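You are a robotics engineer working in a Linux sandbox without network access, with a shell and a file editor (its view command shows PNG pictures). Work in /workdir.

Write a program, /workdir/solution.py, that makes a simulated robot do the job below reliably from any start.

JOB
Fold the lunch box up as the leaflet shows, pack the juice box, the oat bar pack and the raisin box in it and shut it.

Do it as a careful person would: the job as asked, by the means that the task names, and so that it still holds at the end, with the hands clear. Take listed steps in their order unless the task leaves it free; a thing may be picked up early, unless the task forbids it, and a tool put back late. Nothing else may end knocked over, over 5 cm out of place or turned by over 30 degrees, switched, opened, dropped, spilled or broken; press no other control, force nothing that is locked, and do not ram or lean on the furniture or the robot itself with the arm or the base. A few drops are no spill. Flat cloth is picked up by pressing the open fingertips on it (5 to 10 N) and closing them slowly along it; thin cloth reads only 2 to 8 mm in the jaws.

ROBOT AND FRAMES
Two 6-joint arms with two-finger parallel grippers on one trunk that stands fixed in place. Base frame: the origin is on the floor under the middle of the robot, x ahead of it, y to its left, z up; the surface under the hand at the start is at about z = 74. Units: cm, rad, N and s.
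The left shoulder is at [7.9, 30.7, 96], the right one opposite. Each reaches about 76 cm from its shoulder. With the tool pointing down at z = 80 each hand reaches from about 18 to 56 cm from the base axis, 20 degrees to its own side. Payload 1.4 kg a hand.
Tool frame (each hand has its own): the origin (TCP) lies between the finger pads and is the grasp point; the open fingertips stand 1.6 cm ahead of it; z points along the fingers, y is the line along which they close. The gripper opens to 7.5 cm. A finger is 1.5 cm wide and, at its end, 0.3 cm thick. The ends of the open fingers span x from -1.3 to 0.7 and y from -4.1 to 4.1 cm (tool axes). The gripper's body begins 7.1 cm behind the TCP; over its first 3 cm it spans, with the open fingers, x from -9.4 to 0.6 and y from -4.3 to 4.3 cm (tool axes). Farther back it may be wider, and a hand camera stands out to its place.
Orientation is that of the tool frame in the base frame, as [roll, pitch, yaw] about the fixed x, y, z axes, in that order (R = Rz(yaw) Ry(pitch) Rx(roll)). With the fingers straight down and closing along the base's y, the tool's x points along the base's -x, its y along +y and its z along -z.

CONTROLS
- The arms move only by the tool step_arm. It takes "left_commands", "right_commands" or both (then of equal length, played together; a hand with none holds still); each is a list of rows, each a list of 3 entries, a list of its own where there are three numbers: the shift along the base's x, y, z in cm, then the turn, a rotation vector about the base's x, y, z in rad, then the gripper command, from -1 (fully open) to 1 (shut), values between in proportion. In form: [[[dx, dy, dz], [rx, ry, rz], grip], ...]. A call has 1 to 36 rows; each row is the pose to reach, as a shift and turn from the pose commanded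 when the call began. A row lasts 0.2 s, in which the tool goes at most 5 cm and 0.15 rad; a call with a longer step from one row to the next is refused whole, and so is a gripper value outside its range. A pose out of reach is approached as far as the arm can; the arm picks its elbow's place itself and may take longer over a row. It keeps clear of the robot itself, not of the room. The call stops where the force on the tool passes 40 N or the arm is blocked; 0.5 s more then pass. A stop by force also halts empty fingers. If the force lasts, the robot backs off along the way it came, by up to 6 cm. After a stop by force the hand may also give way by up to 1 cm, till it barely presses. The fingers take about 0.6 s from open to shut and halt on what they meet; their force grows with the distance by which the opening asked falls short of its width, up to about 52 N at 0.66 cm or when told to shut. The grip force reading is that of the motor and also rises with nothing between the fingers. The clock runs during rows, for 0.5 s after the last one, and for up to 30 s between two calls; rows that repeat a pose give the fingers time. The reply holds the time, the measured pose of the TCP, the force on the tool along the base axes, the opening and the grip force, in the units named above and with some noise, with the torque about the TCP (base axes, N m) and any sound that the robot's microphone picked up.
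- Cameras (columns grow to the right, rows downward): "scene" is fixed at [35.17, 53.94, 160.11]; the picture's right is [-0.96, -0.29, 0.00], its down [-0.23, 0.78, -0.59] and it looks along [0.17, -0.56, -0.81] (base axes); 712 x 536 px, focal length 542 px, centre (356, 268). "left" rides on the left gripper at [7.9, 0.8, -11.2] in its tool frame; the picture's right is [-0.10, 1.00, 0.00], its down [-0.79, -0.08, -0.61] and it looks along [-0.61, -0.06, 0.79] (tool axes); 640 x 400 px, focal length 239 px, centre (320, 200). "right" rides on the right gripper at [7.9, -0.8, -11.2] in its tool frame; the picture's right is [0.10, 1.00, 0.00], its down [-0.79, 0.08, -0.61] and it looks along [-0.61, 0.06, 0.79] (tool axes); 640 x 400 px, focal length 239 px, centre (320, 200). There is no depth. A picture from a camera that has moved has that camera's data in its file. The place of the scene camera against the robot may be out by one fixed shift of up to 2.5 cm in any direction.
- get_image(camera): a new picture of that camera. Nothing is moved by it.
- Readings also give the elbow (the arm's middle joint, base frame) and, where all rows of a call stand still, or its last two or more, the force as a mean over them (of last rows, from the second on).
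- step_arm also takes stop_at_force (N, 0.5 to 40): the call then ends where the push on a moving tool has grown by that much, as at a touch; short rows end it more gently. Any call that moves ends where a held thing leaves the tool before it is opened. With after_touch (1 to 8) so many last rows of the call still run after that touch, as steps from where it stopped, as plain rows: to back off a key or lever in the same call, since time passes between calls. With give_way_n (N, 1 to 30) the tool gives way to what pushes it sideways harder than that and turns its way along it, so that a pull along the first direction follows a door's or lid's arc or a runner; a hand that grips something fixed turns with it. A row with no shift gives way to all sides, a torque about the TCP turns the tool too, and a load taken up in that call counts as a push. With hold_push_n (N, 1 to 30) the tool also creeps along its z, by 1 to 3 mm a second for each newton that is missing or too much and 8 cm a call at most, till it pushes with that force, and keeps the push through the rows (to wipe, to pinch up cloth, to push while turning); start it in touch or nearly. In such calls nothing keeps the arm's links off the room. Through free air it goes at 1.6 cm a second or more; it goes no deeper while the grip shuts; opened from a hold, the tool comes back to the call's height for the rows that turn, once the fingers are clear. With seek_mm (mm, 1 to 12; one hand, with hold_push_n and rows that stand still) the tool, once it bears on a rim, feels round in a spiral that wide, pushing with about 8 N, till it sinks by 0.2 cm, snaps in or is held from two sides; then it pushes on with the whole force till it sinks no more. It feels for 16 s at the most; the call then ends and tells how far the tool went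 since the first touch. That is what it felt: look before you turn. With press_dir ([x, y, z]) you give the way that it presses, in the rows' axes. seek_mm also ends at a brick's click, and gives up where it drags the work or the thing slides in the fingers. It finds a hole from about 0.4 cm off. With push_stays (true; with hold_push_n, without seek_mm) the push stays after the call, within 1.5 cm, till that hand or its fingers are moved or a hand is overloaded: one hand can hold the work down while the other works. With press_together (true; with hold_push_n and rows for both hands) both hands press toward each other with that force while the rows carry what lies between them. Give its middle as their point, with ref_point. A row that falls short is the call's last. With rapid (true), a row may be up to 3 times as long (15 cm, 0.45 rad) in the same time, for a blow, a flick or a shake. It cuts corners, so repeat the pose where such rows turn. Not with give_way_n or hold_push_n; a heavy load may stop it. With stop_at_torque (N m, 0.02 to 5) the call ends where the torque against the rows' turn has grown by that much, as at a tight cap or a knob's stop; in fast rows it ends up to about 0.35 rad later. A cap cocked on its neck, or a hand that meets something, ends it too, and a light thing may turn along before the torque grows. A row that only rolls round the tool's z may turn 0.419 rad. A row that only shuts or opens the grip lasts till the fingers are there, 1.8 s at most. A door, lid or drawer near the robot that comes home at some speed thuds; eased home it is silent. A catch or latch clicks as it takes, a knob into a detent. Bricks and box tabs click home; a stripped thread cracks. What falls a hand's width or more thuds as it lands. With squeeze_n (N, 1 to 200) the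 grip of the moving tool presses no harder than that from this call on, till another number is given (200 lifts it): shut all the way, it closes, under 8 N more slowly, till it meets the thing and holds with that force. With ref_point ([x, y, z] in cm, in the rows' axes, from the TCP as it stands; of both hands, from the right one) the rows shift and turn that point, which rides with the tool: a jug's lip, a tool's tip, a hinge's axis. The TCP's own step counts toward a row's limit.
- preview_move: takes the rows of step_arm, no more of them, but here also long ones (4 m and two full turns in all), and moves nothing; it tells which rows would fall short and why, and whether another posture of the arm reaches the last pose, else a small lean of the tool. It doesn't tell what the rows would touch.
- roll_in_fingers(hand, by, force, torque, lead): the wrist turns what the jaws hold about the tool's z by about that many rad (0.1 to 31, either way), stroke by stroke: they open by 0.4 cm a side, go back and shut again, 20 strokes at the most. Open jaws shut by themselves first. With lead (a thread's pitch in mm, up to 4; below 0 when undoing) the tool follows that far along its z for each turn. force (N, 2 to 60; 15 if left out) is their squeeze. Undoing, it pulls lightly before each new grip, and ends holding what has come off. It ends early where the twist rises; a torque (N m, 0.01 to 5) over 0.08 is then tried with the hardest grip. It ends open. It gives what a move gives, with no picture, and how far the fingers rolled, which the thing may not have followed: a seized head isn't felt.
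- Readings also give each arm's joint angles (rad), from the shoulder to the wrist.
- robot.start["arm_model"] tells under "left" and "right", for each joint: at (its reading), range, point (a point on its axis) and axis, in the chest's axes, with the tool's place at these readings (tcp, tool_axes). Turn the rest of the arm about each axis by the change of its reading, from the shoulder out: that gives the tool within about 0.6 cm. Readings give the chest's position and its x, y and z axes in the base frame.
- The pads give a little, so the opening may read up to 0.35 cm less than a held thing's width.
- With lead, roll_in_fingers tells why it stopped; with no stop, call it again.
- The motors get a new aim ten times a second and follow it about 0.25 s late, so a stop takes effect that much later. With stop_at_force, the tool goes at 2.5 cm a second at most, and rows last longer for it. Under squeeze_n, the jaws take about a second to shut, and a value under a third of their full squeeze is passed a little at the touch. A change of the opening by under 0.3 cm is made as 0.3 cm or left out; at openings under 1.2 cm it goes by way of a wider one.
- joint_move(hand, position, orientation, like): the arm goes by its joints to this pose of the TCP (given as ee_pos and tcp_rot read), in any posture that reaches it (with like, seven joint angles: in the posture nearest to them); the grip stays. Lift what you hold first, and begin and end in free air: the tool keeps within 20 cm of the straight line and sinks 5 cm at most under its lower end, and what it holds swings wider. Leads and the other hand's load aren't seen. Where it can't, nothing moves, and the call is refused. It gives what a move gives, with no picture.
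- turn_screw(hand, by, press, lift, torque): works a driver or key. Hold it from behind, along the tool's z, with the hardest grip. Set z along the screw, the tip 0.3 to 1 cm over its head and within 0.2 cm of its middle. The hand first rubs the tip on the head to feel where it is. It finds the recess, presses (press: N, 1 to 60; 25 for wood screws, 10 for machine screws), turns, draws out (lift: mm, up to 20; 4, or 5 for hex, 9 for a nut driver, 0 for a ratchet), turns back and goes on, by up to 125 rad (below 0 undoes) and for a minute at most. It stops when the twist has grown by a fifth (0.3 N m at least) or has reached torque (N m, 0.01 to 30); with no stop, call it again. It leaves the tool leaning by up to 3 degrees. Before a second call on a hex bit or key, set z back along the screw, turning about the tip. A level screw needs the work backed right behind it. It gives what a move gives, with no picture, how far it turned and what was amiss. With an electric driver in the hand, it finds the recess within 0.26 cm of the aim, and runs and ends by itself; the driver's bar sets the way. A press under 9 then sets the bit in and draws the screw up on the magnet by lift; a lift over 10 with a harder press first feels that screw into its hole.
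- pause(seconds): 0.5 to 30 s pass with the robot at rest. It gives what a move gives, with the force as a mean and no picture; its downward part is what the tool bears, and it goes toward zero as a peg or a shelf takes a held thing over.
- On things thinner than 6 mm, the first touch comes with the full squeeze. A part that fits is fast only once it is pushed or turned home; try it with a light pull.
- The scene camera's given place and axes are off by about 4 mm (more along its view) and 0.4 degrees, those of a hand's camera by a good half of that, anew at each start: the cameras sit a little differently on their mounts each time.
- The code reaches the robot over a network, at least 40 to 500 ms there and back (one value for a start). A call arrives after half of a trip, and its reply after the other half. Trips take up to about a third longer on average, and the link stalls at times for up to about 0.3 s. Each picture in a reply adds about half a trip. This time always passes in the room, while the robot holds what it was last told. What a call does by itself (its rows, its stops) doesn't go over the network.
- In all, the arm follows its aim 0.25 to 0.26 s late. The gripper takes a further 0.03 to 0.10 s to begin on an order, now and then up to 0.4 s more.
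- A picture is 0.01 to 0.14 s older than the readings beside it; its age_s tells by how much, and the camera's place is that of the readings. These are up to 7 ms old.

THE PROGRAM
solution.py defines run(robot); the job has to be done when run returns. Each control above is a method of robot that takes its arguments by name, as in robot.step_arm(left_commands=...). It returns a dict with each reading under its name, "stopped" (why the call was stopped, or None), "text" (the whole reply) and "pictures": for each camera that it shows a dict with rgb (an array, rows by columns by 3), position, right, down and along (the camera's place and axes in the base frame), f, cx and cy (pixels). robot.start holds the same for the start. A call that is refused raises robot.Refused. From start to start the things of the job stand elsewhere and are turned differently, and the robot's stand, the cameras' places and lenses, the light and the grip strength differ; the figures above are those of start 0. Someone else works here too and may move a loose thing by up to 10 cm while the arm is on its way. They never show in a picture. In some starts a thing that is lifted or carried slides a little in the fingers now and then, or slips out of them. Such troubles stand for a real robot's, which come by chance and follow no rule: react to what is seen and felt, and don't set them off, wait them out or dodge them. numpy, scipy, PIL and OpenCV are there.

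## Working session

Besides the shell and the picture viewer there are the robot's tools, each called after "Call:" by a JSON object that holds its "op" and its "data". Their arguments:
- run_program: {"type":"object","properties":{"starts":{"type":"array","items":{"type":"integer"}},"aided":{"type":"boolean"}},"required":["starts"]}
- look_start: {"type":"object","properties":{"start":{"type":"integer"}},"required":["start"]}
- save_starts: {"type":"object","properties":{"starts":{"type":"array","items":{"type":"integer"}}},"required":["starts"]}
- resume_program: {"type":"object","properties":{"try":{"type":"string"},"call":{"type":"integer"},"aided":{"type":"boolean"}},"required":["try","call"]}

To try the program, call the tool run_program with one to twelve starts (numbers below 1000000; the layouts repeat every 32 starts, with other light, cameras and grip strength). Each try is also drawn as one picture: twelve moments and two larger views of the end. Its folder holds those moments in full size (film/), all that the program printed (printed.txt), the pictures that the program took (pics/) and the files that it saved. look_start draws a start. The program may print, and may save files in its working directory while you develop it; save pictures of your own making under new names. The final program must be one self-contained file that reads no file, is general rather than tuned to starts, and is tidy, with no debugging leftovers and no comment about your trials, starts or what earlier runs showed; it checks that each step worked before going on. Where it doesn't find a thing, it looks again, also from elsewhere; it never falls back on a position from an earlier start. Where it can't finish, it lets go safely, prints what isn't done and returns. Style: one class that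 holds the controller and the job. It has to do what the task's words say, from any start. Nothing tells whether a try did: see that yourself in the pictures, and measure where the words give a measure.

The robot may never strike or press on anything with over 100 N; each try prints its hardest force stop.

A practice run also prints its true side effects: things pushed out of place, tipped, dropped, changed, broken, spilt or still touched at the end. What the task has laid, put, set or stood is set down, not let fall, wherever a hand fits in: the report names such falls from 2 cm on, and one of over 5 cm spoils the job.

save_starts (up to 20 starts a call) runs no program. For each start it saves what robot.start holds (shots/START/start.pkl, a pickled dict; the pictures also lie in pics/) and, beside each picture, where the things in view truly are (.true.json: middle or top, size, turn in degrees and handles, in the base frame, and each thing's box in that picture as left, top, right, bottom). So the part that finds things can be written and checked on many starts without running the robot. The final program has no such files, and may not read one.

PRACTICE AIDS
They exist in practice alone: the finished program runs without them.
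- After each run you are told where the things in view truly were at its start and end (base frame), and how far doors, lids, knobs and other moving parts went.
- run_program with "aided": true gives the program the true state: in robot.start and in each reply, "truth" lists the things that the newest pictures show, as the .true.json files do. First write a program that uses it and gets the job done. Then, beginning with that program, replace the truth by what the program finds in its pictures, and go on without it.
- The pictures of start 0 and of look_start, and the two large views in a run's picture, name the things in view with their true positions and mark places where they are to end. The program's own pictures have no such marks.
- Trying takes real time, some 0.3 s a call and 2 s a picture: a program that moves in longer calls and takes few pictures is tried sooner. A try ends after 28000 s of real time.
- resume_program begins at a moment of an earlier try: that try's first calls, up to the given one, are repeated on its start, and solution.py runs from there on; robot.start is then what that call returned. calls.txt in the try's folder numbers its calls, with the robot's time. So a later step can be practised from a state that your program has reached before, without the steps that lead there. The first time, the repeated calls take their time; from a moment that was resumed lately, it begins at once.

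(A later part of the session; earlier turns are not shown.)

```bash
cd /workdir; cat src/e_fold.py
```

```text
    # ------------------------------------------------------------ holding and sliding the card

    def approach(self, aims, height=7):
        """Bring each hand over its aim and make sure that the box is still where it was."""
        self.move({hand: self.route(hand, raised(aim, height), height + 2) for hand, aim in aims.items()}, rest=2)
        before = self.at(0, MIDDLE)
        self.see(*aims)
        if np.linalg.norm(self.at(0, MIDDLE) - before) > 1.5:
            raise Failed("the box is not where it was")

    def press(self, aims, push):
        """Lower each hand's shut fingers on its aim and push; less hard, if the arm counts as blocked."""
        self.move({hand: [raised(aim, 1.5)] for hand, aim in aims.items()}, speed=2.5)
        self.move({hand: [aim] for hand, aim in aims.items()}, speed=1)
        for share in (1, 0.8, 0.6):
            with suppress(Failed):
                return self.move({hand: [aim._replace(push=share * push)] for hand, aim in aims.items()}, speed=2)
        raise Failed("the card could not be pressed down")

    def room_for(self, hand, aim, other, folds):
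        """How far a hand stays from what the other arm claims, the table, and the card at each of the angles `folds`."""
        balls = self.balls(hand, aim)
        from_tip = np.linalg.norm(balls[:, :3] - self.in_box_frame(aim.tip), axis=1)
        swaying = balls + np.outer(0.08 * from_tip, (0, 0, 0, 1))
        over_table = (swaying[:, 2] - swaying[:, 3])[from_tip > 3].min()
        true, told = map(gap_between, self.claimed(hand, [aim]), other)
        return min(true, told + 1, min(gap_to_card(swaying, angles) for angles in folds) + 3, over_table + 3.5)

    def best_hold(self, hand, spots, push, work, folds):
        """The aim pressing on one of `spots` that keeps clearest of the other hand at the aims `work`, and its room."""
        other, aims = self.claimed(OTHER[hand], work + [self.parked(OTHER[hand])]), []
        for spot, facing, towards, lean in product(spots, range(-90, 91, 30), (-30, 0, 30, 60), (12, 24, 34, 44)):
            tip = self.at(*spot, 0.2)
            outward = bearing(tip - shoulder(hand))
            aims.append(Aim(tip, tool_axes(outward - SIGN[hand] * facing, outward - SIGN[hand] * towards, lean), 0.0, self.at(*push) - self.at(0, 0)))

        def merit(option):
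            aim, room = option
            return min(room, 4.5) - 2 * aim.axes[2, 2] - sum(np.abs(aim.axes - tried.axes).max() < 0.25 for tried in self.holds_tried)

        return max(((aim, self.room_for(hand, aim, other, folds)) for aim in aims if self.can_reach(hand, aim)), key=merit, default=(None, 0))

    def hold_down(self, hand, best, room):
        """Press the card to the table for the other hand's work."""
        if room < 1:
            raise Failed("there is no room to hold the card down")
        self.park(OTHER[hand])
        self.approach({hand: best._replace(push=NO_PUSH)})
        self.holds_tried.append(best)
        self.press({hand: best._replace(push=NO_PUSH)}, best.push)

    def release(self, hand):
        self.park(OTHER[hand])
        self.let_go([hand])
        self.park(hand)

    def let_go(self, hands, height=9):
        aims = {hand: self.aim[hand]._replace(push=NO_PUSH) for hand in hands}
        self.move({hand: [aim, raised(aim, TABLE + height - aim.tip[2])] for hand, aim in aims.items()}, speed=2, rest=2)

    def sliding_track(self, hand, tips):
        """Aims for a fingertip along `tips`, as far as the hand can follow them."""
        tracks = []
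        for facing in (0, -45, -90):
            tracks.append([])
            for tip in tips:
                aims = (Aim(tip, tool_axes(facing * SIGN[hand], bearing(tip - shoulder(hand)), lean)) for lean in (15, 10, 5, 0, 20, 25, 30, 35))
                aim = next((aim for aim in aims if self.can_reach(hand, aim)), None)
                if aim is None or tip[0] < self.edge + 2.5 or np.linalg.norm((tip - shoulder(hand))[:2]) < 24:
                    break
                tracks[-1].append(aim)
        return max(tracks, key=len)

    def plan_slide(self, shift, spin, apart):
        """Paths for a fingertip on each of two far-apart panels that shift and turn the card, clear of the leaflet."""
        middle, outline, tracks = self.at(0, MIDDLE), self.outline(), {hand: [] for hand in HANDS}

        def carried(points, part):
            return middle + part * shift + (points - middle) @ turn(2, np.radians(part * spin)).T

        parts = np.linspace(0, 1, 13)
        backs = [part and max(0, 0.5 - self.room_behind(carried(outline, part))) for part in parts]
        for panel, axes in zip(PANELS, panel_frames(self.angles)[0]):
            tips = [carried(self.at(*panel.outline.mean(0), 0.2), part) - (back, 0, 0) for part, back in zip(parts, backs)]
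            for hand in HANDS if np.ptp(panel.outline, axis=0).min() > 3 and axes[2, 2] > 0.99 else ():
                tracks[hand].append([(aim, self.balls(hand, aim)) for aim in self.sliding_track(hand, tips)])

        def merit(pair):
            fits = [np.linalg.norm(a.tip - b.tip) > apart and a.tip[1] > b.tip[1] + 8 and gap_between(p, q) > 2.5 for (a, p), (b, q) in zip(*pair)]
            steps = (fits + [False]).index(False)
            if not steps or min(gap_to_card(track[0][1], self.angles) for track in pair) < 1:
                return 0, 0
            return steps, np.linalg.norm(pair[0][0][0].tip - pair[1][0][0].tip)

        pair = max(product(tracks["left"], tracks["right"]), key=merit)
        return {hand: [aim for aim, _ in track[: merit(pair)[0]]] for hand, track in zip(HANDS, pair)}

    def slide(self, shift, spin):
        """Shift and turn the card under two fingertips, as far as the hands can."""
        plans = (self.plan_slide(shift, np.clip(spin, -most, most), apart) for apart in (22, 16) for most in (60, 0))
        paths = next((paths for paths in plans if len(paths["left"]) > 1), None)
        if not paths:
            raise Failed("the card cannot be slid from where it lies")
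        starts = {hand: path[0] for hand, path in paths.items()}
        self.park(*HANDS)
        self.approach(starts)
        self.press(starts, -SLIDE_PRESS * UP)
        before = np.array([self.where(hand)[0] for hand in HANDS])
        self.drag(paths)
        after = np.array([self.where(hand)[0] for hand in HANDS])
        turned = wrap(bearing(after[0] - after[1]) - bearing(before[0] - before[1]))
        self.state[BOX[:2]] = (after.mean(0) + turn(2, np.radians(turned)) @ (self.at(0, 0) - before.mean(0)))[:2]
        self.state[BOX[2]] = wrap(self.state[BOX[2]] + turned)
        self.loosen(1.5, 3 + 0.1 * abs(turned))
        self.let_go(HANDS, 12)
        if not any([self.look(hand) for hand in HANDS]):
            raise Failed("the box was lost from sight")

    def drag(self, paths):
        """Draw pressing fingertips along their paths."""
        pulls = {}
        for hand, path in paths.items():
            ways = np.diff([aim.tip for aim in path], axis=0)
            pulls[hand] = [aim._replace(push=SLIDE_PRESS * (0.45 * way / (np.linalg.norm(way) + 0.03) - UP)) for aim, way in zip(path[1:], ways)]
        self.move(pulls, speed=1.5, rest=1)

    def wall_grip(self, opening):
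        """An aim with the right hand astride the finished front wall."""
        return self.pose("right", (-2, -6.47, 3.4), 0, 0, 0, opening)

    def take_wall(self):
        self.travel("right", raised(self.wall_grip(4), 6), rest=2)
        self.see("right")
        self.move({"right": [raised(self.wall_grip(4), 4), self.wall_grip(4), self.wall_grip(0)]}, speed=1.5, rest=5, squeeze_n=20)
        if self.reading["right_gripper_width"] < 0.1:
            raise Failed("the front wall is not in the jaws")

    def leave_wall(self):
        self.move({"right": [self.wall_grip(3), raised(self.wall_grip(3), 7)]}, speed=1.5, rest=2, squeeze_n=200)
        self.see("right")

    def draw_box(self, place):
        """Draw the box to `place` by its front wall."""
        self.take_wall()
        self.state[BOX] = place
        self.loosen(0.5, 2)
        self.move({"right": [self.wall_grip(0)]}, speed=1, rest=3)
        self.leave_wall()

    def bring(self, place, *needed, slack=1):
        """Lay the box at `place`, or as near to it as the table's edge and the leaflet allow; the spots `needed` must be free."""
        x, y, yaw = max(place[0], self.edge + 9), *place[1:]
        points = np.vstack([folded_samples(self.angles)[0], *needed]) @ turn(2, np.radians(yaw)).T
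        straight, aside = (min(0, self.room_behind(points + (x, y + shift, 0)) - 0.5) for shift in (0, 5))
        x, y = (x + aside, y + 5) if aside > straight + 1 else (x + straight, y)
        slack *= 0.4 if self.retries > 1 else 1
        for _ in range(12):
            spin = wrap(yaw - self.state[BOX[2]])
            if (np.abs([*(self.state[BOX[:2]] - (x, y)), spin]) / slack < (1.4, 2.5, 5)).all():
                return
            slack = max(slack, 1)
            if self.latched:
                self.draw_box((x, y, yaw))
            else:
                self.slide((x, y, TABLE) + MIDDLE * heading(yaw + 90) - self.at(0, MIDDLE), spin)
        raise Failed("the box could not be laid in place")

    # ------------------------------------------------------------ sides, wings and flap

    @staticmethod
    def swing(panel, along, radius, angle, drop=0.0):
        """The spot (box frame) `angle` degrees round a hinge that lies on the table."""
        _, hinge, outward, _ = PANELS[panel]
        c, s = np.cos(np.radians(angle)), np.sin(np.radians(angle))
        return (*(hinge + along * np.abs(outward[::-1]) + radius * c * outward), radius * s - drop)

    def edge_aim(self, hand, panel, along, posture, radius, angle=0, inward=0.0, down=0.0):
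        """An aim for the open hand's outer finger, with its pad on a panel's edge."""
        outward = np.append(PANELS[panel].outward, 0)
        push = -inward * (np.cos(np.radians(angle)) * outward + np.sin(np.radians(angle)) * UP) - down * UP
        lean = np.interp(angle, (38, 60), (0, posture[2]))
        box, opening = turn(2, np.radians(self.state[BOX[2]])), OPEN - lean / 5.5
        axes = leaning(bearing(-outward), UNDERCUT) @ tool_axes(*posture[:2], lean)
        offset = np.sign(axes[:, 1] @ outward) * opening / 2 * ACROSS
        return self.within_reach(hand, Aim(self.at(*self.swing(panel, along, radius, angle, 0.1)), box @ axes, opening, box @ push, offset))

    def stroke(self, hand, aim, length, force, arc, speed):
        """Press the pad on a panel's edge, raise it along `arc` and take it off; tells whether the edge stayed on the pad."""
        self.move({hand: [raised(aim(length + 1), 1)]})
        self.move({hand: [aim(length + 1, 0, 0, EDGE_PRESS), aim(length - 0.3, 0, 0, EDGE_PRESS), aim(length - 0.3, 0, force, EDGE_PRESS)]}, speed=0.6)
        self.move({hand: [aim(length - 0.3, *step) for step in [(0, force, 0)] + arc]}, speed=speed)
        overshoot = (self.where(hand, self.aim[hand].offset)[0] - self.aim[hand].tip) @ (aim(0).tip - aim(1).tip)
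        self.move({hand: [aim(length - 0.3, arc[-1][0]), raised(aim(length + 1.5, 20), 1)]}, speed=1.5)
        return overshoot < 0

    def see_if_lifted(self, hand, panel, count=2):
        """Measure a panel that may be near any of its first `count` stances."""
        panels, stances = STANCES[panel]
        if not any(self.decide({camera: self.picture(camera)}, panels, stances[:count]) for camera in (hand, OTHER[hand])):
            raise Failed("the box was lost from sight")

    def catch_edge(self, fold):
        """Lift a flat panel by the friction of a finger pad on its edge; the gap that this leaves gives a second stroke its hold."""
        aim = partial(self.edge_aim, "left", fold.panel, fold.catch_at, fold.posture)
        self.travel("left", raised(aim(fold.length + 1), 5), rest=2)
        self.see("left")
        for force in (7.5, 8.5, 7, 9.5, 8):
            self.stroke("left", aim, fold.length, force, [(angle, force, 0) for angle in (12, 24, 36)], 0.25)
            self.stroke("left", aim, fold.length, force, [(angle, force - max(0, angle - 30) / 8, -min(angle / 10, 2)) for angle in (12, 24, 36, 48, 60)], 0.4)
            self.move({"left": [raised(aim(fold.length + 1), 6)]}, rest=2)
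            self.loosen(0.4, 1)
            self.see_if_lifted("left", fold.panel)
            if self.angles[fold.panel] > 15:
                return
        raise Failed("a panel's edge could not be lifted")

    def carry_aim(self, fold, radius, angle, drop=0.0, force=0.0):
        """An aim for the shut fingers, with their side against a panel."""
        outward, a = np.append(PANELS[fold.panel].outward, 0), np.radians(angle)
        spot = self.swing(fold.panel, fold.carry_at, radius, angle, drop) + 0.35 * max(0, np.sin(a + np.pi / 4)) * outward
        return self.pose("left", spot, *fold.posture, push=force * (np.cos(a) * UP - np.sin(a) * outward))

    def folded(self, panel, *angles):
        return [np.where(np.arange(len(PANELS)) == panel, angle, self.angles) for angle in angles]

    def plan_fold(self, fold):
        work = [self.edge_aim("left", fold.panel, fold.catch_at, fold.posture, fold.length, *step) for step in ((0, 0), (0, 9), (36, 9), (60, 5))]
        work += [raised(work[0], 6)] + [self.carry_aim(fold, fold.length - 1.7, angle, 0, 2.2) for angle in (30, 60, 100, fold.farthest)]
        return self.best_hold("right", fold.holds, (*3 * PANELS[fold.panel].outward, -18), work, self.folded(fold.panel, 90, fold.farthest - 8))

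    def fold_up(self, fold):
        """Raise a panel with the left hand while the right holds the card down."""
        self.bring(fold.place, self.swing(fold.panel, fold.catch_at, fold.length + 3.5, 0))
        self.hold_down("right", *self.plan_fold(fold))
        if self.angles[fold.panel] < 15:
            self.catch_edge(fold)
        self.crease(fold, fold.farthest, fold.wait)
        if self.angles[fold.panel] < fold.least:
            self.crease(fold, fold.farthest + 10, 20)
        self.release("right")
        if self.angles[fold.panel] < fold.least - 6:
            raise Failed("a panel does not stay up")

    def crease(self, fold, angle, wait):
        """Carry a panel that stands off the table `angle` degrees round its hinge, hold it there and let it spring back."""
        aim, length = partial(self.carry_aim, fold), fold.length
        start = self.angles[fold.panel] - np.interp(self.angles[fold.panel], (30, 90), (0, 35))
        outside = aim(length + 1, start, 1.3)
        self.travel("left", raised(outside, 5), 7)
        self.move({"left": [outside]})
        arc = [aim(length - 0.7, a, 1.1, 1.5) if a < 80 else aim(length - 1.7, a, 0, 2.2) for a in np.linspace(start, angle, int((angle - start) / 10))]
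        self.move({"left": arc + [aim(length - 1.7, angle, 0, fold.force)]}, speed=0.7)
        self.wait(wait)
        rest = 0.55 * angle
        clear = aim(length + 1, rest - 28)
< truncated lines 256-257 >
...  self.expect(CREASES[fold.panel], rest, 10)
        self.expect(CREASES[[ear for ear in EAR.values() if PANELS[ear].parent == fold.panel]], -10, 4)  # the table bends a side's ears back
        self.loosen(0.3, 1)
        self.see("left")

    # ------------------------------------------------------------ ears

    def ear_aim(self, s, t, angle, opening=0.0, stands=None):
        """An aim with the left fingers turned to `angle`, astride the top of an ear that `stands` at this or another angle."""
        ear = EAR[s, t]
        axes = turn(2, np.radians(self.state[BOX[2]])) @ panel_frames(self.folded(ear, angle)[0])[0][ear]
        x, z = axes @ (0, s * t, 0), axes @ (-s, 0, 0)
        turns, shifts = panel_frames(self.folded(ear, angle if stands is None else stands)[0])
        spot = turns[ear] @ (s * 12.7, t * (10.6 + 0.4 * s), 0) + shifts[ear]
        return self.within_reach("left", Aim(self.at(*spot), np.c_[x, np.cross(z, x), z], opening))

    def first_twist(self, s, t):
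        """The least angle from which the left hand can turn an ear."""
        for angle in max(8, self.angles[EAR[s, t]]) + np.arange(0, 25, 6):
            with suppress(Failed):
                self.ear_aim(s, t, angle - 4, stands=self.angles[EAR[s, t]] - 4)
                return angle
        raise Failed("the left hand cannot reach an ear")

    def fold_ear(self, s, t):
        """Turn an ear in with the left hand while the right holds the card down."""
        self.bring(FOR_SIDES)
        work = [self.ear_aim(s, t, angle, 2) for angle in (self.first_twist(s, t), 50, 100, 160)]
        self.hold_down("right", *self.best_hold("right", list(product((-5, 0, 5), (-10, -17))), (0, 0, -14), work + [raised(work[0], 5)], [self.angles]))
        self.twist_ear(s, t, 162 + 4 * t, 2)
        if self.angles[EAR[s, t]] < 80:
            self.twist_ear(s, t, 170, 15)
        self.release("right")
        if self.angles[EAR[s, t]] < 74:
            raise Failed("an ear does not stay in")

    def twist_ear(self, s, t, farthest, wait):
        """Grip an ear and twist it so far round its hinge that it springs back to a right angle."""
        ear, aim = EAR[s, t], partial(self.ear_aim, s, t)
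        start = self.first_twist(s, t)
        self.travel("left", raised(aim(start, 4.5), 5), rest=2)
        self.see("left")
        astride = aim(start, 4.5, self.angles[ear])
        self.move({"left": [raised(astride, 3), astride, aim(start)]}, speed=1.5, rest=2)
        self.move({"left": [aim(angle) for angle in np.linspace(start, farthest, 12)]}, speed=1)
        self.wait(wait)
        self.move({"left": [aim(angle) for angle in np.linspace(farthest, 90, 6)] + [aim(90, 2.5), raised(aim(90, 2.5), 6)]}, speed=1.5, rest=2)
        self.expect(CREASES[ear], 88, 8)
        self.cov[CREASES[SIDE[s]], CREASES[SIDE[s]]] += 2**2
        self.loosen(0.2, 1)
        self.see("left")

    # ------------------------------------------------------------ the front wall

    def wall_aim(self, v, w, opening=0.0, inward=0.0, up=0.0):
        """An aim for the right hand's leading finger behind the inner wall."""
        return self.pose("right", (-6, v, w), 0, 90, 45, opening, np.array([0, inward, up]))._replace(offset=opening / 2 * ACROSS)

    def front_angles(self, front, roll):
        angles = self.angles.copy()
        angles[[FRONT, RIM, INNER]] = front, roll / 4, 3 * roll / 4
        return angles

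    def roll_aim(self, front, roll, outer, force):
        """An aim for the right hand with one finger on the inner wall and the other at `outer` (v, w)."""
        turns, shifts = panel_frames(self.front_angles(front, roll))
        inner = turns[INNER] @ (-6, -17.6, -0.1) + shifts[INNER]
        span = inner[1:] - outer
        aim = self.pose("right", inner, 0, 90, np.degrees(np.arctan2(span[1], span[0])), np.linalg.norm(span), force * turns[INNER][:, 2])
        return aim._replace(offset=aim.opening / 2 * ACROSS)

    def insist(self, hand, aims, most):
        """Go through `aims`, pushing harder, with up to `most` N, wherever the tip trails."""
        extra = NO_PUSH
        for aim in aims:
            for _ in range(4):
                push = aim.push + extra
                push = push * min(1, most / np.linalg.norm(push))
                self.move({hand: [aim._replace(push=push)]}, speed=0.8)
                miss = aim.tip - self.where(hand, aim.offset)[0]
                extra = push - aim.push + 1.2 * miss
                if np.linalg.norm(miss) < 0.5 or np.linalg.norm(aim.push + extra) > most + 1:
                    break

    def plan_front(self):
        work = [self.edge_aim("right", INNER, 0, (0, 0, 0), 6, 52, 11), self.wall_aim(-6.5, 7.8, 6, 1.5)] + [self.roll_aim(*step) for step in ROLL[:3]]
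        sweep = [self.front_angles(90, roll) for roll in (30, 60, 90)]
        return self.best_hold("left", list(product((-3, -1, 1), (1.5, 2.5))), (0, -3, -20), work, sweep)

    @property
    def latched(self):
        return "click" in self.sounds

    def fold_front(self):
        """Raise the front wall, roll the inner wall over the ears and press its tabs home."""
        if self.latched:
            return
        if self.angles[FRONT] > 75 and self.angles[RIM] + self.angles[INNER] > 150:
            self.park("left")
            self.travel("right", raised(self.seat_aim(2, 6), 9), rest=2)
            self.move({"right": [raised(self.seat_aim(2, 6), 2)]}, speed=1.5)
        else:
            self.roll_front()
        self.seat_tabs()

    def roll_front(self):
        self.bring(FOR_FRONT, slack=3 if self.angles[FRONT] > 20 else 1)
        self.hold_down("left", *self.plan_front())
        if self.angles[[FRONT, RIM, INNER]] @ (2, 1, 1) < 16:
            self.catch_front()
        self.raise_front()
        self.insist("right", [self.roll_aim(*step) for step in ROLL[:3]], 8)
        self.let_go(["left"], 14)
        self.park("left")
        self.insist("right", [self.roll_aim(*step) for step in ROLL[3:]], 6)

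    def catch_front(self):
        """Lift the inner wall's edge in ever longer strokes: each leaves a gap that gives the next a better hold."""
        stroke = partial(self.stroke, "right", aim := partial(self.edge_aim, "right", INNER, 0, (0, 0, 0)), 6.13)
        self.travel("right", raised(aim(7.1), 5), rest=2)
        self.see("right")
        for force in (7, 6, 8, 7, 9):
            stroke(5, [(10, 5, 0), (20, 5.5, 0)], 0.25)
            stroke(force - 1.5, [(12, force - 1.5, 0), (26, force - 1, 0), (40, force, 0), (55, force, 0)], 0.25)
            held = stroke(force - 1, [(angle, force - 1 - max(0, angle - 45) / 12, -min(angle / 30, 1.5)) for angle in (15, 30, 45, 60, 78)], 0.4)
            if held:
                break
        self.move({"right": [raised(aim(7.8), 6), raised(aim(14), 7)]}, speed=2, rest=2)
        self.loosen(0.4, 1)
        self.see_if_lifted("right", FRONT)
        if not held or self.angles[[FRONT, RIM, INNER]] @ (2, 1, 1) < 8:
            raise Failed("the front wall's edge could not be lifted")

    def raise_front(self):
        """Get a finger under the inner wall's edge and push it up till the front wall stands at the ears."""
        turns, shifts = panel_frames(self.angles)
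        _, v, w = turns[INNER] @ (0, -19.52, 0) + shifts[INNER]
        v, w = min(v, -15.5), np.clip(w - 1.6, 0.1, 3)
        outside = self.wall_aim(v - 1.5, w)
        self.move({"right": self.route("right", outside, 6) + [self.wall_aim(v + 0.8, w, 0, 0.7)]}, speed=2)
        self.expect(CREASES[[FRONT, RIM, INNER]], (40, 15, 50), (15, 10, 25))
        self.move({"right": [self.wall_aim(*step) for step in ((-15.5, 4.5, 0, 0.8, 1.2), (-13, 6.3, 3, 1.2, 1.2), (-10.5, 7.4, 6, 1.5, 0.7), (-6.5, 7.8, 6, 1.5, 0))]}, speed=0.8)

    def seat_aim(self, tilt, opening=0.0, force=0.0):
        """An aim with the right hand astride the rolled wall: low on it when upright, with the palm on the rim at a tilt of 22 degrees."""
        aim = self.pose("right", (-6, -6.4, 0.8 + tilt / 15), 0, 180, tilt, opening, -force * UP)
        palm = np.array([-8, 0, -8.0])
        return aim._replace(tip=aim.tip + aim.axes @ palm, offset=palm)

    def seat_tabs(self):
        """Pinch the walls hard, which drags the tabs over their slots, then lightly, and press on the rim till they click."""
        for force in (23, 28, 32):
            self.move({"right": [self.seat_aim(2, 3.2)]}, speed=1, rest=2, squeeze_n=200)
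            self.move({"right": [self.seat_aim(2)]}, rest=6)
            self.move({"right": [self.seat_aim(2)]}, rest=3, squeeze_n=3)
            self.move({"right": [self.seat_aim(22), self.seat_aim(22, 0, force)]}, speed=0.7, rest=4)
            self.move({"right": [self.seat_aim(22)]}, speed=1.5)
            if self.latched:
                break
        self.move({"right": [self.seat_aim(22, 3), raised(self.seat_aim(22, 3), 9)]}, speed=1.5, rest=2, squeeze_n=200)
        self.loosen(0.6, 1.5)
        if not self.latched:
            raise Failed("the inner wall's tabs did not click")
        self.expect(CREASES[LATCHED], 90, 1)
        self.see("right")

    # ------------------------------------------------------------ the back wall and the lid

    def lid_frame(self, back, lid, flap=0.0):
        angles = self.angles.copy()
        angles[[BACK, LID, FLAP]] = back, lid, flap
        return panel_frames(angles)

    @property
    def lid_angle(self):
        """The lid's angle from flat on the table (0) to shut (180)."""
        return self.angles[BACK] + self.angles[LID]

    def wing_grip(self, back, lid, opening, force=0.0):
        """An aim with the left hand astride the near wing; it turns with the lid and pushes towards the back wall's hinge."""
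        turns, shifts = self.lid_frame(back, lid)
        spot = turns[WING[-1]] @ (-11.2, 20.3, 0) + shifts[WING[-1]]
        return self.pose("left", spot, -90, 90, np.interp(back + lid, (0, 50), (-45, -6)), opening, -force * turns[BACK][:, 1])

    def lid_aim(self, back, lid, radius, force=0.0):
        """An aim for the left fingertips on the outside of the lid, `radius` from its hinge."""
        turns, shifts = self.lid_frame(back, lid)
        spot = turns[LID] @ (-1, 12.91 + radius, -0.3) + shifts[LID]
        return self.pose("left", spot, 0, -90, np.interp(back + lid, (60, 150), (55, 20)), 0, force * turns[LID][:, 2])

    def lift_lid(self):
        """Lift the lid by a wing, so that it stays far enough off the table for a finger."""
        start = self.angles[[BACK, LID]]
        astride = partial(self.wing_grip, *start)
        self.travel("left", raised(astride(4), 6), rest=2)
        self.see("left")
        self.move({"left": [raised(astride(4), 4), astride(4), astride(0)]}, speed=1.5, rest=8, squeeze_n=5)
        self.move({"left": [self.wing_grip(*step, 0, 1.5) for step in np.linspace(start, (52, 8), 7)[1:]]}, speed=1, rest=10)
        free = self.wing_grip(18, 2, 3)
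        self.move({"left": [self.wing_grip(32, 4, 0), free._replace(opening=0), free, raised(free, 8)]}, speed=1.5, squeeze_n=200)
        self.expect(CREASES[[BACK, LID]], (16, 0), (8, 8))
        self.travel("left", self.lookout("left", self.at(-2, 18), 17), 17, rest=3)
        self.see_if_lifted("left", BACK, 3)
        if self.lid_angle < 8:
            raise Failed("the lid could not be lifted")

    def raise_back(self):
        """Holding the box by its front wall, stand the back wall up."""
        self.bring(FOR_LID)
        self.park("left")
        self.take_wall()
        self.move({"right": [self.wall_grip(0)._replace(push=-4 * UP)]})
        if self.lid_angle < 8:
            self.lift_lid()
        back, lid = max(3, self.angles[BACK] - 6), self.angles[LID]
        outside = self.lid_aim(back, lid, 15)
        self.move({"left": [raised(outside, 12), outside, self.lid_aim(back, lid, 11.5)]}, speed=2)
        self.move({"left": [self.lid_aim(b, b / 6, np.interp(b, (45, 90), (11.5, 5)), 1.5) for b in (30, 45, 60, 75, 90)]}, speed=1)
        self.wait(15)
        self.move({"left": [self.lid_aim(b, 10, 6) for b in (75, 60, 45, 33)] + [self.lid_aim(33, 5, 15), raised(self.lid_aim(33, 5, 16), 6)]}, speed=1.5)
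        self.expect(CREASES[[BACK, LID]], (42, 4), (9, 4))
        self.leave_wall()
        self.park(*HANDS)
        if not self.inspect(BACK) or self.lid_angle < 25:
            raise Failed("the back wall did not come up")

    def brace_aim(self, v, w=4.5):
        return self.pose("right", (-2, v, w), 0, 90, 45)

    def flap_aim(self, lid, flap, force=0.0):
        """An aim for the right fingertips on the outside of the flap, with the back wall upright."""
        turns, shifts = self.lid_frame(90, lid, flap)
        return self.pose("right", turns[FLAP] @ (-1, np.interp(lid, (64, 75), (29, 28.4)), -0.25) + shifts[FLAP], 0, 90, 45, 0, force * turns[FLAP][:, 2])

    def tuck_flap(self):
        """Swing the lid down while the right hand steers its flap in behind the front wall."""
        back, lid, flap = self.angles[[BACK, LID, FLAP]]
        outside = self.lid_aim(back - 12, lid, 16)
        self.move({"left": self.route("left", outside, outside.tip[2] + 5 - TABLE) + [self.lid_aim(back - 10, lid, 9)]}, speed=2.5)
        self.expect(CREASES[[BACK, LID]], (55, 30), (15, 25))
        self.move({"left": [self.lid_aim(*step, 1.5) for step in ((60, 10, 8), (75, 15, 7), (90, 20, 6), (90, 35, 6), (90, 48, 6))]}, speed=1)
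        self.move({"right": [self.brace_aim(-12, 5), self.brace_aim(-12, 15), self.flap_aim(48, flap - 25)]}, speed=2)
        steps = (48, flap), (48, 85), (50, 100), (54, 112), (64, 112), (75, 108)
        self.move({"left": [self.lid_aim(90, lid, 6, 1.5) for lid, _ in steps], "right": [self.flap_aim(*step, 2) for step in steps]}, speed=0.5, rest=2)
        self.move({"right": [self.flap_aim(75, 60), self.brace_aim(-9), self.brace_aim(-7.2)]}, speed=1.5)

    def shut_lid(self):
        """Shut the lid with the left hand while the right one backs the front wall."""
        if self.lid_angle < 25:
            self.raise_back()
        self.bring(FOR_LID)
        self.park("left")
        self.travel("right", self.brace_aim(-10, 12), 12, rest=2)
        self.see("right")
        self.move({"right": [self.brace_aim(-9), self.brace_aim(-7.1)]}, speed=1.5)
        if self.lid_angle < 155:
            self.tuck_flap()
        else:
            self.travel("left", self.lid_aim(90, 60, 8), 14)
        self.move({"left": [self.lid_aim(90, 80, 8, 2), self.lid_aim(90, 90, 10, 3), self.lid_aim(90, 90, 10, 7)]}, speed=0.7)
        self.wait(15)
        if self.where("left")[0][2] < self.aim["left"].tip[2] - 1.5:
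            raise Failed("the lid is not under the fingers")
        self.move({"right": [self.brace_aim(-10), self.brace_aim(-11, 14)]}, speed=2)
        self.let_go(["left"], 14)
        self.park(*HANDS)
        self.loosen(0.5, 1.5)
        if not self.inspect(BACK) or self.lid_angle < 174:
            raise Failed("the lid does not stay shut")
```

```bash
cd /workdir; cat src/f_pack.py src/g_steps.py src/y_run.py src/z_dev.py
```

```text
    # ------------------------------------------------------------ the packs

    def in_tray(self, place):
        return self.latched and (np.abs(self.in_box_frame(np.append(place[:2], TABLE))[:2]) < (8.6, 6.4)).all()

    def sight(self, pack, with_box=False):
        """Look for a pack with the right hand's camera; a clear view of it is kept as its place. After a mishap it may be tilted."""
        view = self.picture("right")
        if with_box:
            self.measure("right", view)
        sighting = fit_pack(self.corrected("right", view, self.state), pack, TILTS if self.retries else ())
        if sighting and sighting.miss < CLEAR_VIEW:
            self.packs[pack] = sighting
        return sighting

    def sight_at(self, pack, spot):
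        """Look for a pack round `spot`; into the tray from above, so that its walls hide nothing."""
        inside = self.in_tray(spot)
        self.travel("right", self.pose("right", (0, -1, 13), 0, 0, -5, OPEN) if inside else self.lookout("right", spot), 14, rest=3)
        return self.sight(pack, inside)

    def locate(self, pack):
        """Get a close, clear view of a pack: where it was last seen, or else from one lookout after another."""
        spots = [self.packs[pack].place] if pack in self.packs else []
        spots += [(44, -22), self.at(0, 0), (28, -20), (60, -8), (40, 2), (42, -42), (64, -28), (42, 20)]
        for _ in range(12):
            spot = spots.pop(0)
            sighting = self.sight_at(pack, spot)
            if sighting:
                away, within = np.linalg.norm(sighting.place[:2] - spot[:2]), (self.in_tray(spot), self.in_tray(sighting.place))
                if sighting.miss < CLEAR_VIEW and (all(within) or (away < 8 and not any(within))):
                    return sighting.place
                if (away > 3 or any(within)) and not all(within):
                    spots.insert(0, sighting.place)
            if not spots:
                break
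        raise Failed(f"the {pack.name} was not found")

    def pack_aim(self, place, lean, opening=0.0, height=0.0):
        """An aim with the fingers either side of a pack and leaning along it; in the tray the hand also leans away from the side walls."""
        tip = np.append(place[:2], TABLE + 0.68 * place[3] + height)
        roll = 1.8 * self.in_box_frame(tip)[0] * self.in_tray(place)
        return Aim(tip + 0.035 * abs(roll) * UP, leaning(self.state[BOX[2]], roll) @ tool_axes(place[2], place[2], lean), opening)

    def plan_grip(self, pack, place, leans):
        """The pack's place, turned the way that the hand faces, the lean and the opening; None if it can't be gripped like that."""
        outward = bearing(np.append(place[:2], 0) - shoulder("right"))
        ways = sorted((place[2], place[2] + 180), key=lambda way: abs(wrap(way - outward - 20)))
        opening, gap = (pack.size[1] + 1.5, -0.2) if self.in_tray(place) else (OPEN, 0.2)
        for lean, way in product(leans, ways):
            turned = np.array([*place[:2], way, place[3]])
            aims = [self.pack_aim(turned, lean, opening, height) for height in (0, 3, 8)]
            if all(self.can_reach("right", aim) and gap_to_card(self.balls("right", aim), self.angles) > gap for aim in aims):
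                return turned, lean, opening
        return None

    def pick(self, pack, leans):
        """Grip a pack; if it lies out on the table, look at it again from just above."""
        for _ in range(4):
            plan = self.plan_grip(pack, self.packs[pack].place, leans)
            if not plan:
                raise Failed(f"the {pack.name} can't be gripped where it lies")
            place, lean, opening = plan
            self.travel("right", self.pack_aim(place, lean, opening, 7), 8 + 1.3 * place[3], rest=3)
            if self.in_tray(place) or not lies(pack, place):
                break
            sighting = self.sight(pack)
            if not sighting or sighting.miss > CLEAR_VIEW:
                raise Failed(f"the {pack.name} is not where it was")
            moved = sighting.place - place
            moved[2] = wrap(moved[2], 180)
            place = place + moved
            if np.linalg.norm(moved / (1, 1, 5, 1)) < 2.5:
                break
        aim = partial(self.pack_aim, place, lean)
        self.move({"right": [aim(opening, 4), aim(opening)]}, speed=1.5, rest=1)
        self.move({"right": [aim(0)]}, rest=5, squeeze_n=PACK_SQUEEZE)
        self.check_held(pack)
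        self.carrying = pack, lean, place[3]

    def check_held(self, pack):
        if not pack.size[2] - 0.6 < self.reading["right_gripper_width"] < pack.size[1] + 0.5:
            raise Failed(f"the {pack.name} is not in the jaws")

    def leave_pack(self, pack, gap):
        """Open the jaws by `gap` and draw the hand up."""
        self.check_held(pack)
        self.packs[pack] = Sighting(np.array([*self.aim["right"].tip[:2], 90, self.carrying[2]]), CLEAR_VIEW)
        self.carrying = None
        aim = self.aim["right"]._replace(opening=min(OPEN, self.reading["right_gripper_width"] + gap))
        self.move({"right": [aim]}, rest=3, squeeze_n=200)
        self.move({"right": [raised(aim, 9), raised(aim, 10)._replace(opening=OPEN)]}, speed=1.5, rest=2)

    def draw_pack(self, pack, place):
        """With the fingertips on top of a pack that can't be gripped, slide it away from the box or into reach."""
        top = np.append(place[:2], TABLE + 2 * place[3])
        outward, distance = bearing(top - shoulder("right")), np.linalg.norm((top - shoulder("right"))[:2])
        way = -heading(min(outward, 40) + 10) * np.clip(distance - 46, 6, 16) if top[0] > 29 else 7 * heading(0)
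        if self.latched and np.linalg.norm(top - self.at(0, 0)) < 16:
            way = self.at(0, -8) - self.at(0, 0)
        postures = [tool_axes(outward + facing, outward, 15) for facing in (90, 0, -45, -90)]
        gaps = [min(0.5, gap_to_card(self.balls("right", Aim(top, axes)), self.angles)) for axes in postures]
        if self.in_tray(place) or max(gaps) < 0:
            raise Failed(f"the {pack.name} can't be got at where it lies")
        axes = postures[np.argmax(gaps)]
        path = [self.within_reach("right", Aim(top + part * way, axes)) for part in np.linspace(0, 1, 7)]
        self.travel("right", raised(path[0], 6), 10)
        self.press({"right": path[0]}, -SLIDE_PRESS * UP)
        self.drag({"right": path})
        self.let_go(["right"], 10)
        self.packs[pack] = Sighting(place + (*way, 0), CLEAR_VIEW)

    def free_spot(self, pack, lean, middle):
        """A place for a pack on the table's right, clear of the other things and of the folding."""
        others = [block(other, place, 8) for other, (place, _) in self.packs.items() if other != pack]
        others = np.vstack(others + [self.outline()])[:, :2]
        for y, x in product(np.arange(PACKS_ROW, self.right_end + 6, -3), np.arange(max(self.edge + 5, 30), 58)):
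            place = np.array([x, y, 90, middle])
            reachable = all(self.can_reach("right", self.pack_aim(place, tilt, 0, height)) for tilt, height in ((lean, 0), (lean, 5), (20, 0), (20, 8)))
            if reachable and cdist(block(pack, place, 8)[:, :2], others).min() > 3.5:
                return place
        raise Failed(f"there is no room to put the {pack.name} aside")

    def put_aside(self, pack):
        """Bring a pack to lie where it is out of the way of the folding and easy to grip."""
        for _ in range(6):
            place = self.locate(pack)
            aside = block(pack, place)[:, 1].max() < PACKS_ROW + 8
            if aside and lies(pack, place) and self.plan_grip(pack, place, PACKING_LEANS):
                return
            if (aside and not lies(pack, place)) or not self.plan_grip(pack, place, ANY_LEAN):
                self.draw_pack(pack, place)
            else:
                self.pick(pack, ANY_LEAN)
                self.set_down()
        raise Failed(f"the {pack.name} could not be put aside")

    def set_down(self):
        """Carry the pack in the jaws to a free spot and leave it there."""
        pack, lean, middle = self.carrying
        aim = partial(self.pack_aim, self.free_spot(*self.carrying), lean, 0.0)
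        self.move({"right": self.route("right", aim(4.2), middle + 8 if self.latched else 5)}, speed=2.5)
        self.check_held(pack)
        self.move({"right": [aim(0.05)]}, speed=1, rest=2)
        self.leave_pack(pack, 2)

    def clear_table(self):
        """Put all packs aside, beginning with those that lie farthest to the right."""
        self.park("left")
        for pack in sorted(PACKS, key=lambda pack: self.packs[pack].place[1] if pack in self.packs else 0):
            self.attempt(f"putting the {pack.name} aside", partial(self.put_aside, pack))

    def lay_in(self):
        """Lower the pack in the jaws into the tray, slide it to its place there and leave it."""
        pack, lean, middle = self.carrying

        def aim(spot, height):
            return self.pack_aim((*self.at(*spot)[:2], self.state[BOX[2]] + 90, middle), lean, 0, height)

        self.move({"right": [raised(self.aim["right"], 8), aim(pack.lowered, 8)]}, speed=2.5, rest=3)
        self.look("right")
        self.check_held(pack)
        self.move({"right": [aim(pack.lowered, 7.5), aim(pack.lowered, 1.3), aim(pack.left, 1.1), aim(pack.left, 0.3)]}, speed=1, rest=2)
        self.leave_pack(pack, 0.8)
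        self.laid_in.add(pack)

    def stow(self, pack):
        """Lay a pack in the box and see that it is there. One that has fallen in is taken up again, if that can be done."""
        if pack not in self.laid_in and self.retries < TRIES - 1:
            place = self.locate(pack)
            if not lies(pack, place) or not self.plan_grip(pack, place, PACKING_LEANS):
                self.put_aside(pack)
            self.pick(pack, PACKING_LEANS)
            self.lay_in()
        sighting = self.sight_at(pack, self.at(0, 0))
        if not sighting or sighting.miss > 1.5 or not self.in_tray(sighting.place):
            self.laid_in.discard(pack)
            raise Failed(f"the {pack.name} is not in the box")

    # ------------------------------------------------------------ the job

    def retreat(self):
        """Let go of everything, a pack only on the table, and take both hands up and away."""
        if self.carrying and self.reading["right_gripper_width"] > 1:
            with suppress(Failed, self.robot.Refused):
                self.set_down()
        self.carrying = None
        for hand in sorted(HANDS, key=lambda hand: np.linalg.norm(self.aim[hand].push)):
            for height in (12, 16, 20):
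                with suppress(Failed, self.robot.Refused):
                    width = self.reading[hand + "_gripper_width"]
                    aim = self.aim[hand]._replace(push=NO_PUSH, opening=min(OPEN, width + 1.5) if width > 0.08 else 0.0)
                    self.move({hand: [aim, raised(aim, max(0, TABLE + height - aim.tip[2]))]}, speed=1.5, squeeze_n=200)
                    self.park(hand)
                    break

    def look_again(self, panel):
        """After a mishap in the work on a panel, measure the box's place and creases anew."""
        self.loosen(2, 5)
        self.cov[CREASES, CREASES] += np.where(self.angles > 8, 6, 2) ** 2
        if self.latched:
            self.expect(CREASES[LATCHED], 90, 1)
        if not self.inspect(panel):
            self.find_box()

    def attempt(self, name, step, panel=FLOOR):
        """Do a step; if it fails, let go, look again and begin it anew."""
        self.trunk_margin, self.holds_tried = 0.0, []
        for self.retries in range(TRIES):
            try:
                return step()
            except (Failed, self.robot.Refused) as trouble:
                print(f"Trouble with {name}: {trouble}")
                self.retreat()
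                if self.retries == TRIES - 1:
                    raise GaveUp from trouble
                with suppress(Failed, self.robot.Refused):
                    self.look_again(panel)

    def steps(self):
        """The job in the leaflet's order, each step with the panel that it moves; the lid is shut last."""

        def folding(name, fold):
            return name, partial(self.fold_up, fold), fold.panel

        return [
            ("finding the blank", self.survey),
            ("making room", self.clear_table),
            folding("the far side", FAR_SIDE),
            folding("the near side", NEAR_SIDE),
            *(("an ear", partial(self.fold_ear, s, t), EAR[s, t]) for s, t in product((1, -1), (-1, 1))),
            ("the front wall", self.fold_front, FRONT),
            folding("the far wing", FAR_WING),
            folding("the near wing", NEAR_WING),
            folding("the flap", LID_FLAP),
            ("the back wall", self.raise_back, BACK),
            *((f"packing the {pack.name}", partial(self.stow, pack)) for pack in PACKS),
            ("shutting the lid", self.shut_lid, BACK),
        ]

    def run(self):
        steps = self.steps()
        for k, step in enumerate(steps):
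            try:
                self.attempt(*step)
            except GaveUp:
                print("Not done:", ", ".join(name for name, *_ in steps[k:]))
                return
        print("The lunch box is folded, packed and shut.")


def run(robot):
    LunchBoxJob(robot).run()

import pickle, os, time
np.set_printoptions(precision=1, suppress=True, linewidth=220)
TRUE_NAMES = {SIDE[-1]:'left side',SIDE[1]:'right side',EAR[-1,-1]:'left front ear',EAR[-1,1]:'left back ear',EAR[1,-1]:'right front ear',EAR[1,1]:'right back ear',FRONT:'front wall',RIM:'wall top',INNER:'inner wall',BACK:'back wall',LID:'lid',WING[-1]:'left lid wing',WING[1]:'right lid wing',FLAP:'lid flap'}
SHORT = {SIDE[-1]:'S-',SIDE[1]:'S+',EAR[-1,-1]:'Ef-',EAR[-1,1]:'Eb-',EAR[1,-1]:'Ef+',EAR[1,1]:'Eb+',FRONT:'F',RIM:'R',INNER:'I',BACK:'B',LID:'L',WING[-1]:'W-',WING[1]:'W+',FLAP:'Fl'}
T0=time.time()
import builtins
_log=[None,None]
def print(*a,flush=True):
    if _log[0] is None and os.getcwd().startswith('/workdir/dev'): return builtins.print(*a)
    _log[0]=_log[0] or open('log.txt','w'); builtins.print(*a,file=_log[0],flush=True); trace('#',*a)
def trace(*a):
    _log[1]=_log[1] or open('trace.txt','w'); builtins.print(*a,file=_log[1],flush=True)
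class Spy:
    limit=3000
    def __init__(s, robot):
        s.robot=robot; s.start=robot.start; s.Refused=robot.Refused; s.n=0; s.T={}; s.fresh={}; s.note(robot.start); s.t=0; s.t0=time.time()
    def note(s, r):
        if r.get('truth'):
            s.fresh={t['name'].replace('lunch box ',''):t for t in r['truth']}; s.T.update(s.fresh)
        s.t=r.get('time',getattr(s,'t',0))
        extra={k:v for k,v in r.items() if not(k.startswith(('left_','right_','chest','left joints','right joints')) or k in('text','time','pictures','truth','arm_model')) and v and not k.startswith(('stopped in','stops so'))}
        if extra: trace(r.get('text'))
        if extra: print('   !', s.n, str(extra).replace('hand out of reach, approached as far as the arm can','')[:130])
        return r
    def __getattr__(s, name):
        def call(**kw):
            if time.time()-s.t0>Spy.limit: raise TimeoutError('dev limit')
            s.n+=1; return s.note(getattr(s.robot,name)(**kw))
        return call
class Dev(LunchBoxJob):
    use_truth=False; quiet=False; shown={}; first=0; last=None
    def __init__(s, robot, resume=None):
        spy=Spy(robot); s.log=[]
        if resume:
            d=pickle.load(open(resume,'rb')); spy.n=d.pop('n'); spy.T=d.pop('T'); s.gains={c:np.float32([.96,1,1.04]) for c in('scene',*HANDS)}; s.holds_tried=[]; s.laid_in=set(); s.__dict__.update(d); s.reading=robot.start; s.robot=spy; s.packs={PACKS[i]:Sighting(np.r_[g[0],PACKS[i].size[2]/2][:4],g[1]) for i,g in d.get('packs',{}).items()}; s.aim={h:Aim(*a[:4],*([a[4] if np.ndim(a[4]) else a[4]*ACROSS] if len(a)>4 else [])) for h,a in s.aim.items()}
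        else: super().__init__(spy)
    def mark(s, name, text=''):
        d={k:v for k,v in s.__dict__.items() if k not in('robot','log','first','last','quiet','use_truth','used','inner','all','holds_tried','laid_in','drops','todo')}; d['n']=s.robot.n; d['T']=s.robot.T; d['aim']={h:tuple(a) for h,a in s.aim.items()}; d['packs']={PACKS.index(p):tuple(g) for p,g in s.packs.items()}
        pickle.dump(d,open(f'ck_{name}.pkl','wb')); print('==',name,text,'call',s.robot.n,'t',round(s.robot.t),'real',round(time.time()-T0),'cpu',round(time.process_time()))
    def steps(s):
        s.all=super().steps(); return s.all[s.first:s.last]
    all=()
    def attempt(s, name, step, *a):
        k=[i for i,x in enumerate(s.all) if x[1] is step]
        if k: s.mark(str(k[0]),name)
        return super().attempt(name,step,*a)
    def hold_down(s, hand, best, room, *a):
        if room<3: print('   pin room %.1f'%room)
        return super().hold_down(hand,best,room,*a)
    def draw_bounds(s):
        super().draw_bounds(); print(' edge',s.edge,'end',s.right_end,'foot',s.foot[30:110:8],{p.name[0]:(g.place.round(),round(g.miss,1)) for p,g in s.packs.items()})
    def send(s, rows, options):
        import sys
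        f=sys._getframe(1)
        while f.f_code.co_name in('move','send','travel'): f=f.f_back
        try: return super().send(rows,options)
        finally:
            for h in rows[0]:
                tip,ax=s.where(h,s.aim[h].offset); trace(s.robot.n,'%.0f'%s.robot.t,f.f_code.co_name,h[0],len(rows),'aim',s.in_box_frame(s.aim[h].tip),'push',s.aim[h].push,'err',tip-s.aim[h].tip,'F',s.reading[h+'_wrist_force'],'w',s.reading[h+'_gripper_width'])
    def stroke(s,hand,*a):
        r=super().stroke(hand,*a)
        if s.spy_strokes: s.robot.get_image(camera=hand); t=s.true_angles(); print('  stroke',a[2],a[3][-1][0],r,' '.join('%s=%.1f'%(SHORT[i],t[i]) for i in (FRONT,RIM,INNER) if i in t))
        elif not r: print('  slip',a[2],a[3][-1][0])
        return r
    spy_strokes=False
    dbgs={}; used=None
    def fit_view(s, camera, view):
        f,sl=super().fit_view(camera,view); s.dbgs[id(f.change)]=fit_box.debug; return f,sl
    def absorb(s, slope, change, information): s.used=change; super().absorb(slope,change,information)
    inner=False
    def decide(s, views, panels, stances):
        recs=[dict(n=s.robot.n,camera=c,view=v,state=s.state.copy(),cov=s.cov.copy(),truth=dict(s.robot.fresh),cit=s.camera_in_tool,dbg=None,aim={h:tuple(a) for h,a in s.aim.items()},decide=(panels,stances)) for c,v in views.items()]
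        s.inner=True
        try: ok=super().decide(views,panels,stances)
        finally: s.inner=False
        for r in recs: r['after']=s.state.copy()
        s.log+=recs; ta={i:s.robot.T[n]['now'] for i,n in TRUE_NAMES.items() if n in s.robot.T}; b=s.robot.T.get('lunch box')
        if not s.quiet: print(' decide',s.robot.n,ok,s.state[BOX].round(1),b and '(%s %s %s)'%(*b['centre'][:2],b['yaw']),' '.join('%s=%.0f(%s)'%(SHORT[i],s.angles[i],ta.get(i)) for i in SHORT if i in panels or abs(ta.get(i,s.angles[i])-s.angles[i])>4))
        return ok
    def true_angles(s): return {i:s.robot.fresh[n]['now'] for i,n in TRUE_NAMES.items() if n in s.robot.fresh}
    def measure(s, camera, view):
        if s.inner: return super().measure(camera, view)
        ta=s.true_angles(); rec=dict(n=s.robot.n,camera=camera,view=view,state=s.state.copy(),cov=s.cov.copy(),truth=dict(s.robot.fresh),cit=s.camera_in_tool); s.log.append(rec)
        if s.use_truth:
            for i,a in ta.items(): s.expect(CREASES[i],a,.7)
        fit_box.debug=None; before=s.state[BOX].copy()
        rec['aim']={h:tuple(a) for h,a in s.aim.items()}; f=super().measure(camera, view); rec['after']=s.state.copy(); fit_box.debug=s.dbgs.get(id(s.used)) if f else fit_box.debug; rec['dbg']=fit_box.debug
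        b=s.robot.fresh.get('lunch box')
        if (not s.quiet) or not f:
            dbg=fit_box.debug
            print(' look',s.robot.n,camera[0],'%d/%d'%(dbg[1].sum(),dbg[2].sum()) if dbg else '', 'box' if f else 'BAD',s.state[BOX].round(1),b and '(%s %s %s t%s)'%(*b['centre'][:2],b['yaw'],b['tilt']),
              ' '.join('%s%.0f'%(SHORT[i]+'=',s.angles[i])+('(%.0f)'%ta[i] if i in ta and abs(ta[i]-s.angles[i])>1.5 else '') for i in SHORT if abs(s.angles[i]-rec['state'][CREASES[i]])>1.5 or abs(ta.get(i,s.angles[i])-s.angles[i])>3))
        return f
    def sight(s, pack, *a):
        g=super().sight(pack,*a); t=s.robot.fresh.get(pack.name)
        print(' sight',s.robot.n,pack.name[0],g and '%s miss %.2f'%(g.place,g.miss),t and '(%s %s %s yaw %s t%s)'%(*t['centre'],t['yaw'],t['tilt'])); return g
    def peek(s, tag='', camera='scene'):
        s.robot.get_image(camera=camera); b=s.robot.fresh.get('lunch box')
        print(' peek',s.robot.n,tag,b and '(%s %s %s t%s)'%(*b['centre'][:2],b['yaw'],b['tilt']),' '.join('%s=%.0f'%(SHORT[i],a) for i,a in s.true_angles().items() if abs(a-s.shown.get(i,0))>1.5)); s.shown=s.true_angles()
    def st(s, h, tag=''):
        tip,ax=s.where(h,s.aim[h].offset); print('  ',tag,h[0],'aim',s.in_box_frame(s.aim[h].tip),'err',tip-s.aim[h].tip,'F',s.reading[h+'_wrist_force'],'w',s.reading[h+'_gripper_width'])
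    def save(s):
        for r in s.log: r['view']=r['view']._replace(rgb=cv2.imencode('.png',np.clip(r['view'].rgb,0,255).astype(np.uint8))[1]) if r['view'].rgb.ndim==3 else r['view']
        pickle.dump([dict(r,view=tuple(r['view'])) for r in s.log],open('log.pkl','wb'))
def dev_at(robot, rundir, step, n):
    """State at call n (a look) of a logged run."""
    j=Dev(robot,f'/workdir/runs/{rundir}/ck_{step}.pkl'); r=[r for r in pickle.load(open(f'/workdir/runs/{rundir}/log.pkl','rb')) if r['n']<=n][-1]
    j.state,j.cov=r['after'].copy(),r['cov'].copy(); j.robot.n=n
    for h in HANDS:
        j.aim[h]=Aim(*r['aim'][h]); j.joints[h]=j.joints_for(h,j.aim[h])[0]; j.lag[h]=np.zeros(6); j.sent[h]=j.command_for(h,j.aim[h]); j.check_command(h) if not j.aim[h].push.any() else 0
    return j
```

```bash
cd /workdir; awk '$1>=270 && $1<=279' runs/101_start402/trace.txt | cut -c1-330 | head -30; echo; awk '$1>=160 && $1<=169' runs/101_start402/trace.txt | cut -c1-330 | head -30; ls runs/101_start402/pics | sed -n '1,400p' | grep -E "^(273|278|279|280|268)"
```

```text
270 788 let_go r 11 aim [ 1.5 -1.   9. ] push [0. 0. 0.] err [ 0.2  0.2 -0.1] F [0.3, 0.5, -0.9] w 0.0
271 793 park r 22 aim [  1.4 -60.2  20. ] push [0. 0. 0.] err [0.2 0.4 0.2] F [-0.9, 0.6, -0.1] w 7.48
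272 802 approach r 18 aim [ -5.  -17.    7.2] push [0. 0. 0.] err [-0.1 -0.  -0.1] F [-1.0, 0.5, 0.7] w 0.0
274 806 press r 3 aim [ -5.1 -17.1   1.7] push [0. 0. 0.] err [-0.1 -0.1 -0.1] F [0.4, 0.7, 1.0] w 0.0
275 808 press r 6 aim [ -5.1 -17.1   0.2] push [0. 0. 0.] err [-0.   0.1  0.2] F [-0.8, 0.0, 2.9] w 0.0
276 809 press r 3 aim [ -5.1 -17.1   0.2] push [  0.   0. -14.] err [-2.6 -2.3 -2.9] F [0.6, 0.0, 1.4] w 0.0
277 814 twist_ear l 18 aim [  8.6 -11.    9.2] push [0. 0. 0.] err [ 0.3 -0.4 -0. ] F [-0.5, 0.3, 0.3] w 4.4

161 417 park l 12 aim [-21.3  19.2  20. ] push [0. 0. 0.] err [0.  0.  0.1] F [1.1, 0.0, 0.4] w 7.5
162 423 approach r 24 aim [-2.   0.   7.2] push [0. 0. 0.] err [-0.1  0.1  0.2] F [0.3, 0.2, 0.4] w 0.0
164 425 press r 3 aim [-2.  -0.1  1.7] push [0. 0. 0.] err [-0.1  0.1  0.1] F [-0.5, -0.9, 1.0] w 0.0
165 427 press r 6 aim [-2.  -0.1  0.2] push [0. 0. 0.] err [-0.2  0.1  0.1] F [0.0, -2.1, 0.6] w 0.0
166 429 press r 4 aim [-1.7 -0.   0.4] push [0. 0. 0.] err [0. 0. 0.] F [1.3, 1.5, -0.2] w 0.0
167 431 press r 3 aim [-1.6 -0.1  0.5] push [0. 0. 0.] err [0. 0. 0.] F [-0.7, -0.2, 0.4] w 0.0
168 433 press r 2 aim [-1.5 -0.1  0.5] push [0. 0. 0.] err [0. 0. 0.] F [-0.7, 1.3, -0.8] w 0.0
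169 434 retreat l 2 aim [-21.3  19.2  20.1] push [0. 0. 0.] err [-0.  0.  0.] F [-0.1, -0.1, -0.7] w 7.5
280_left.json
280_left.png
```

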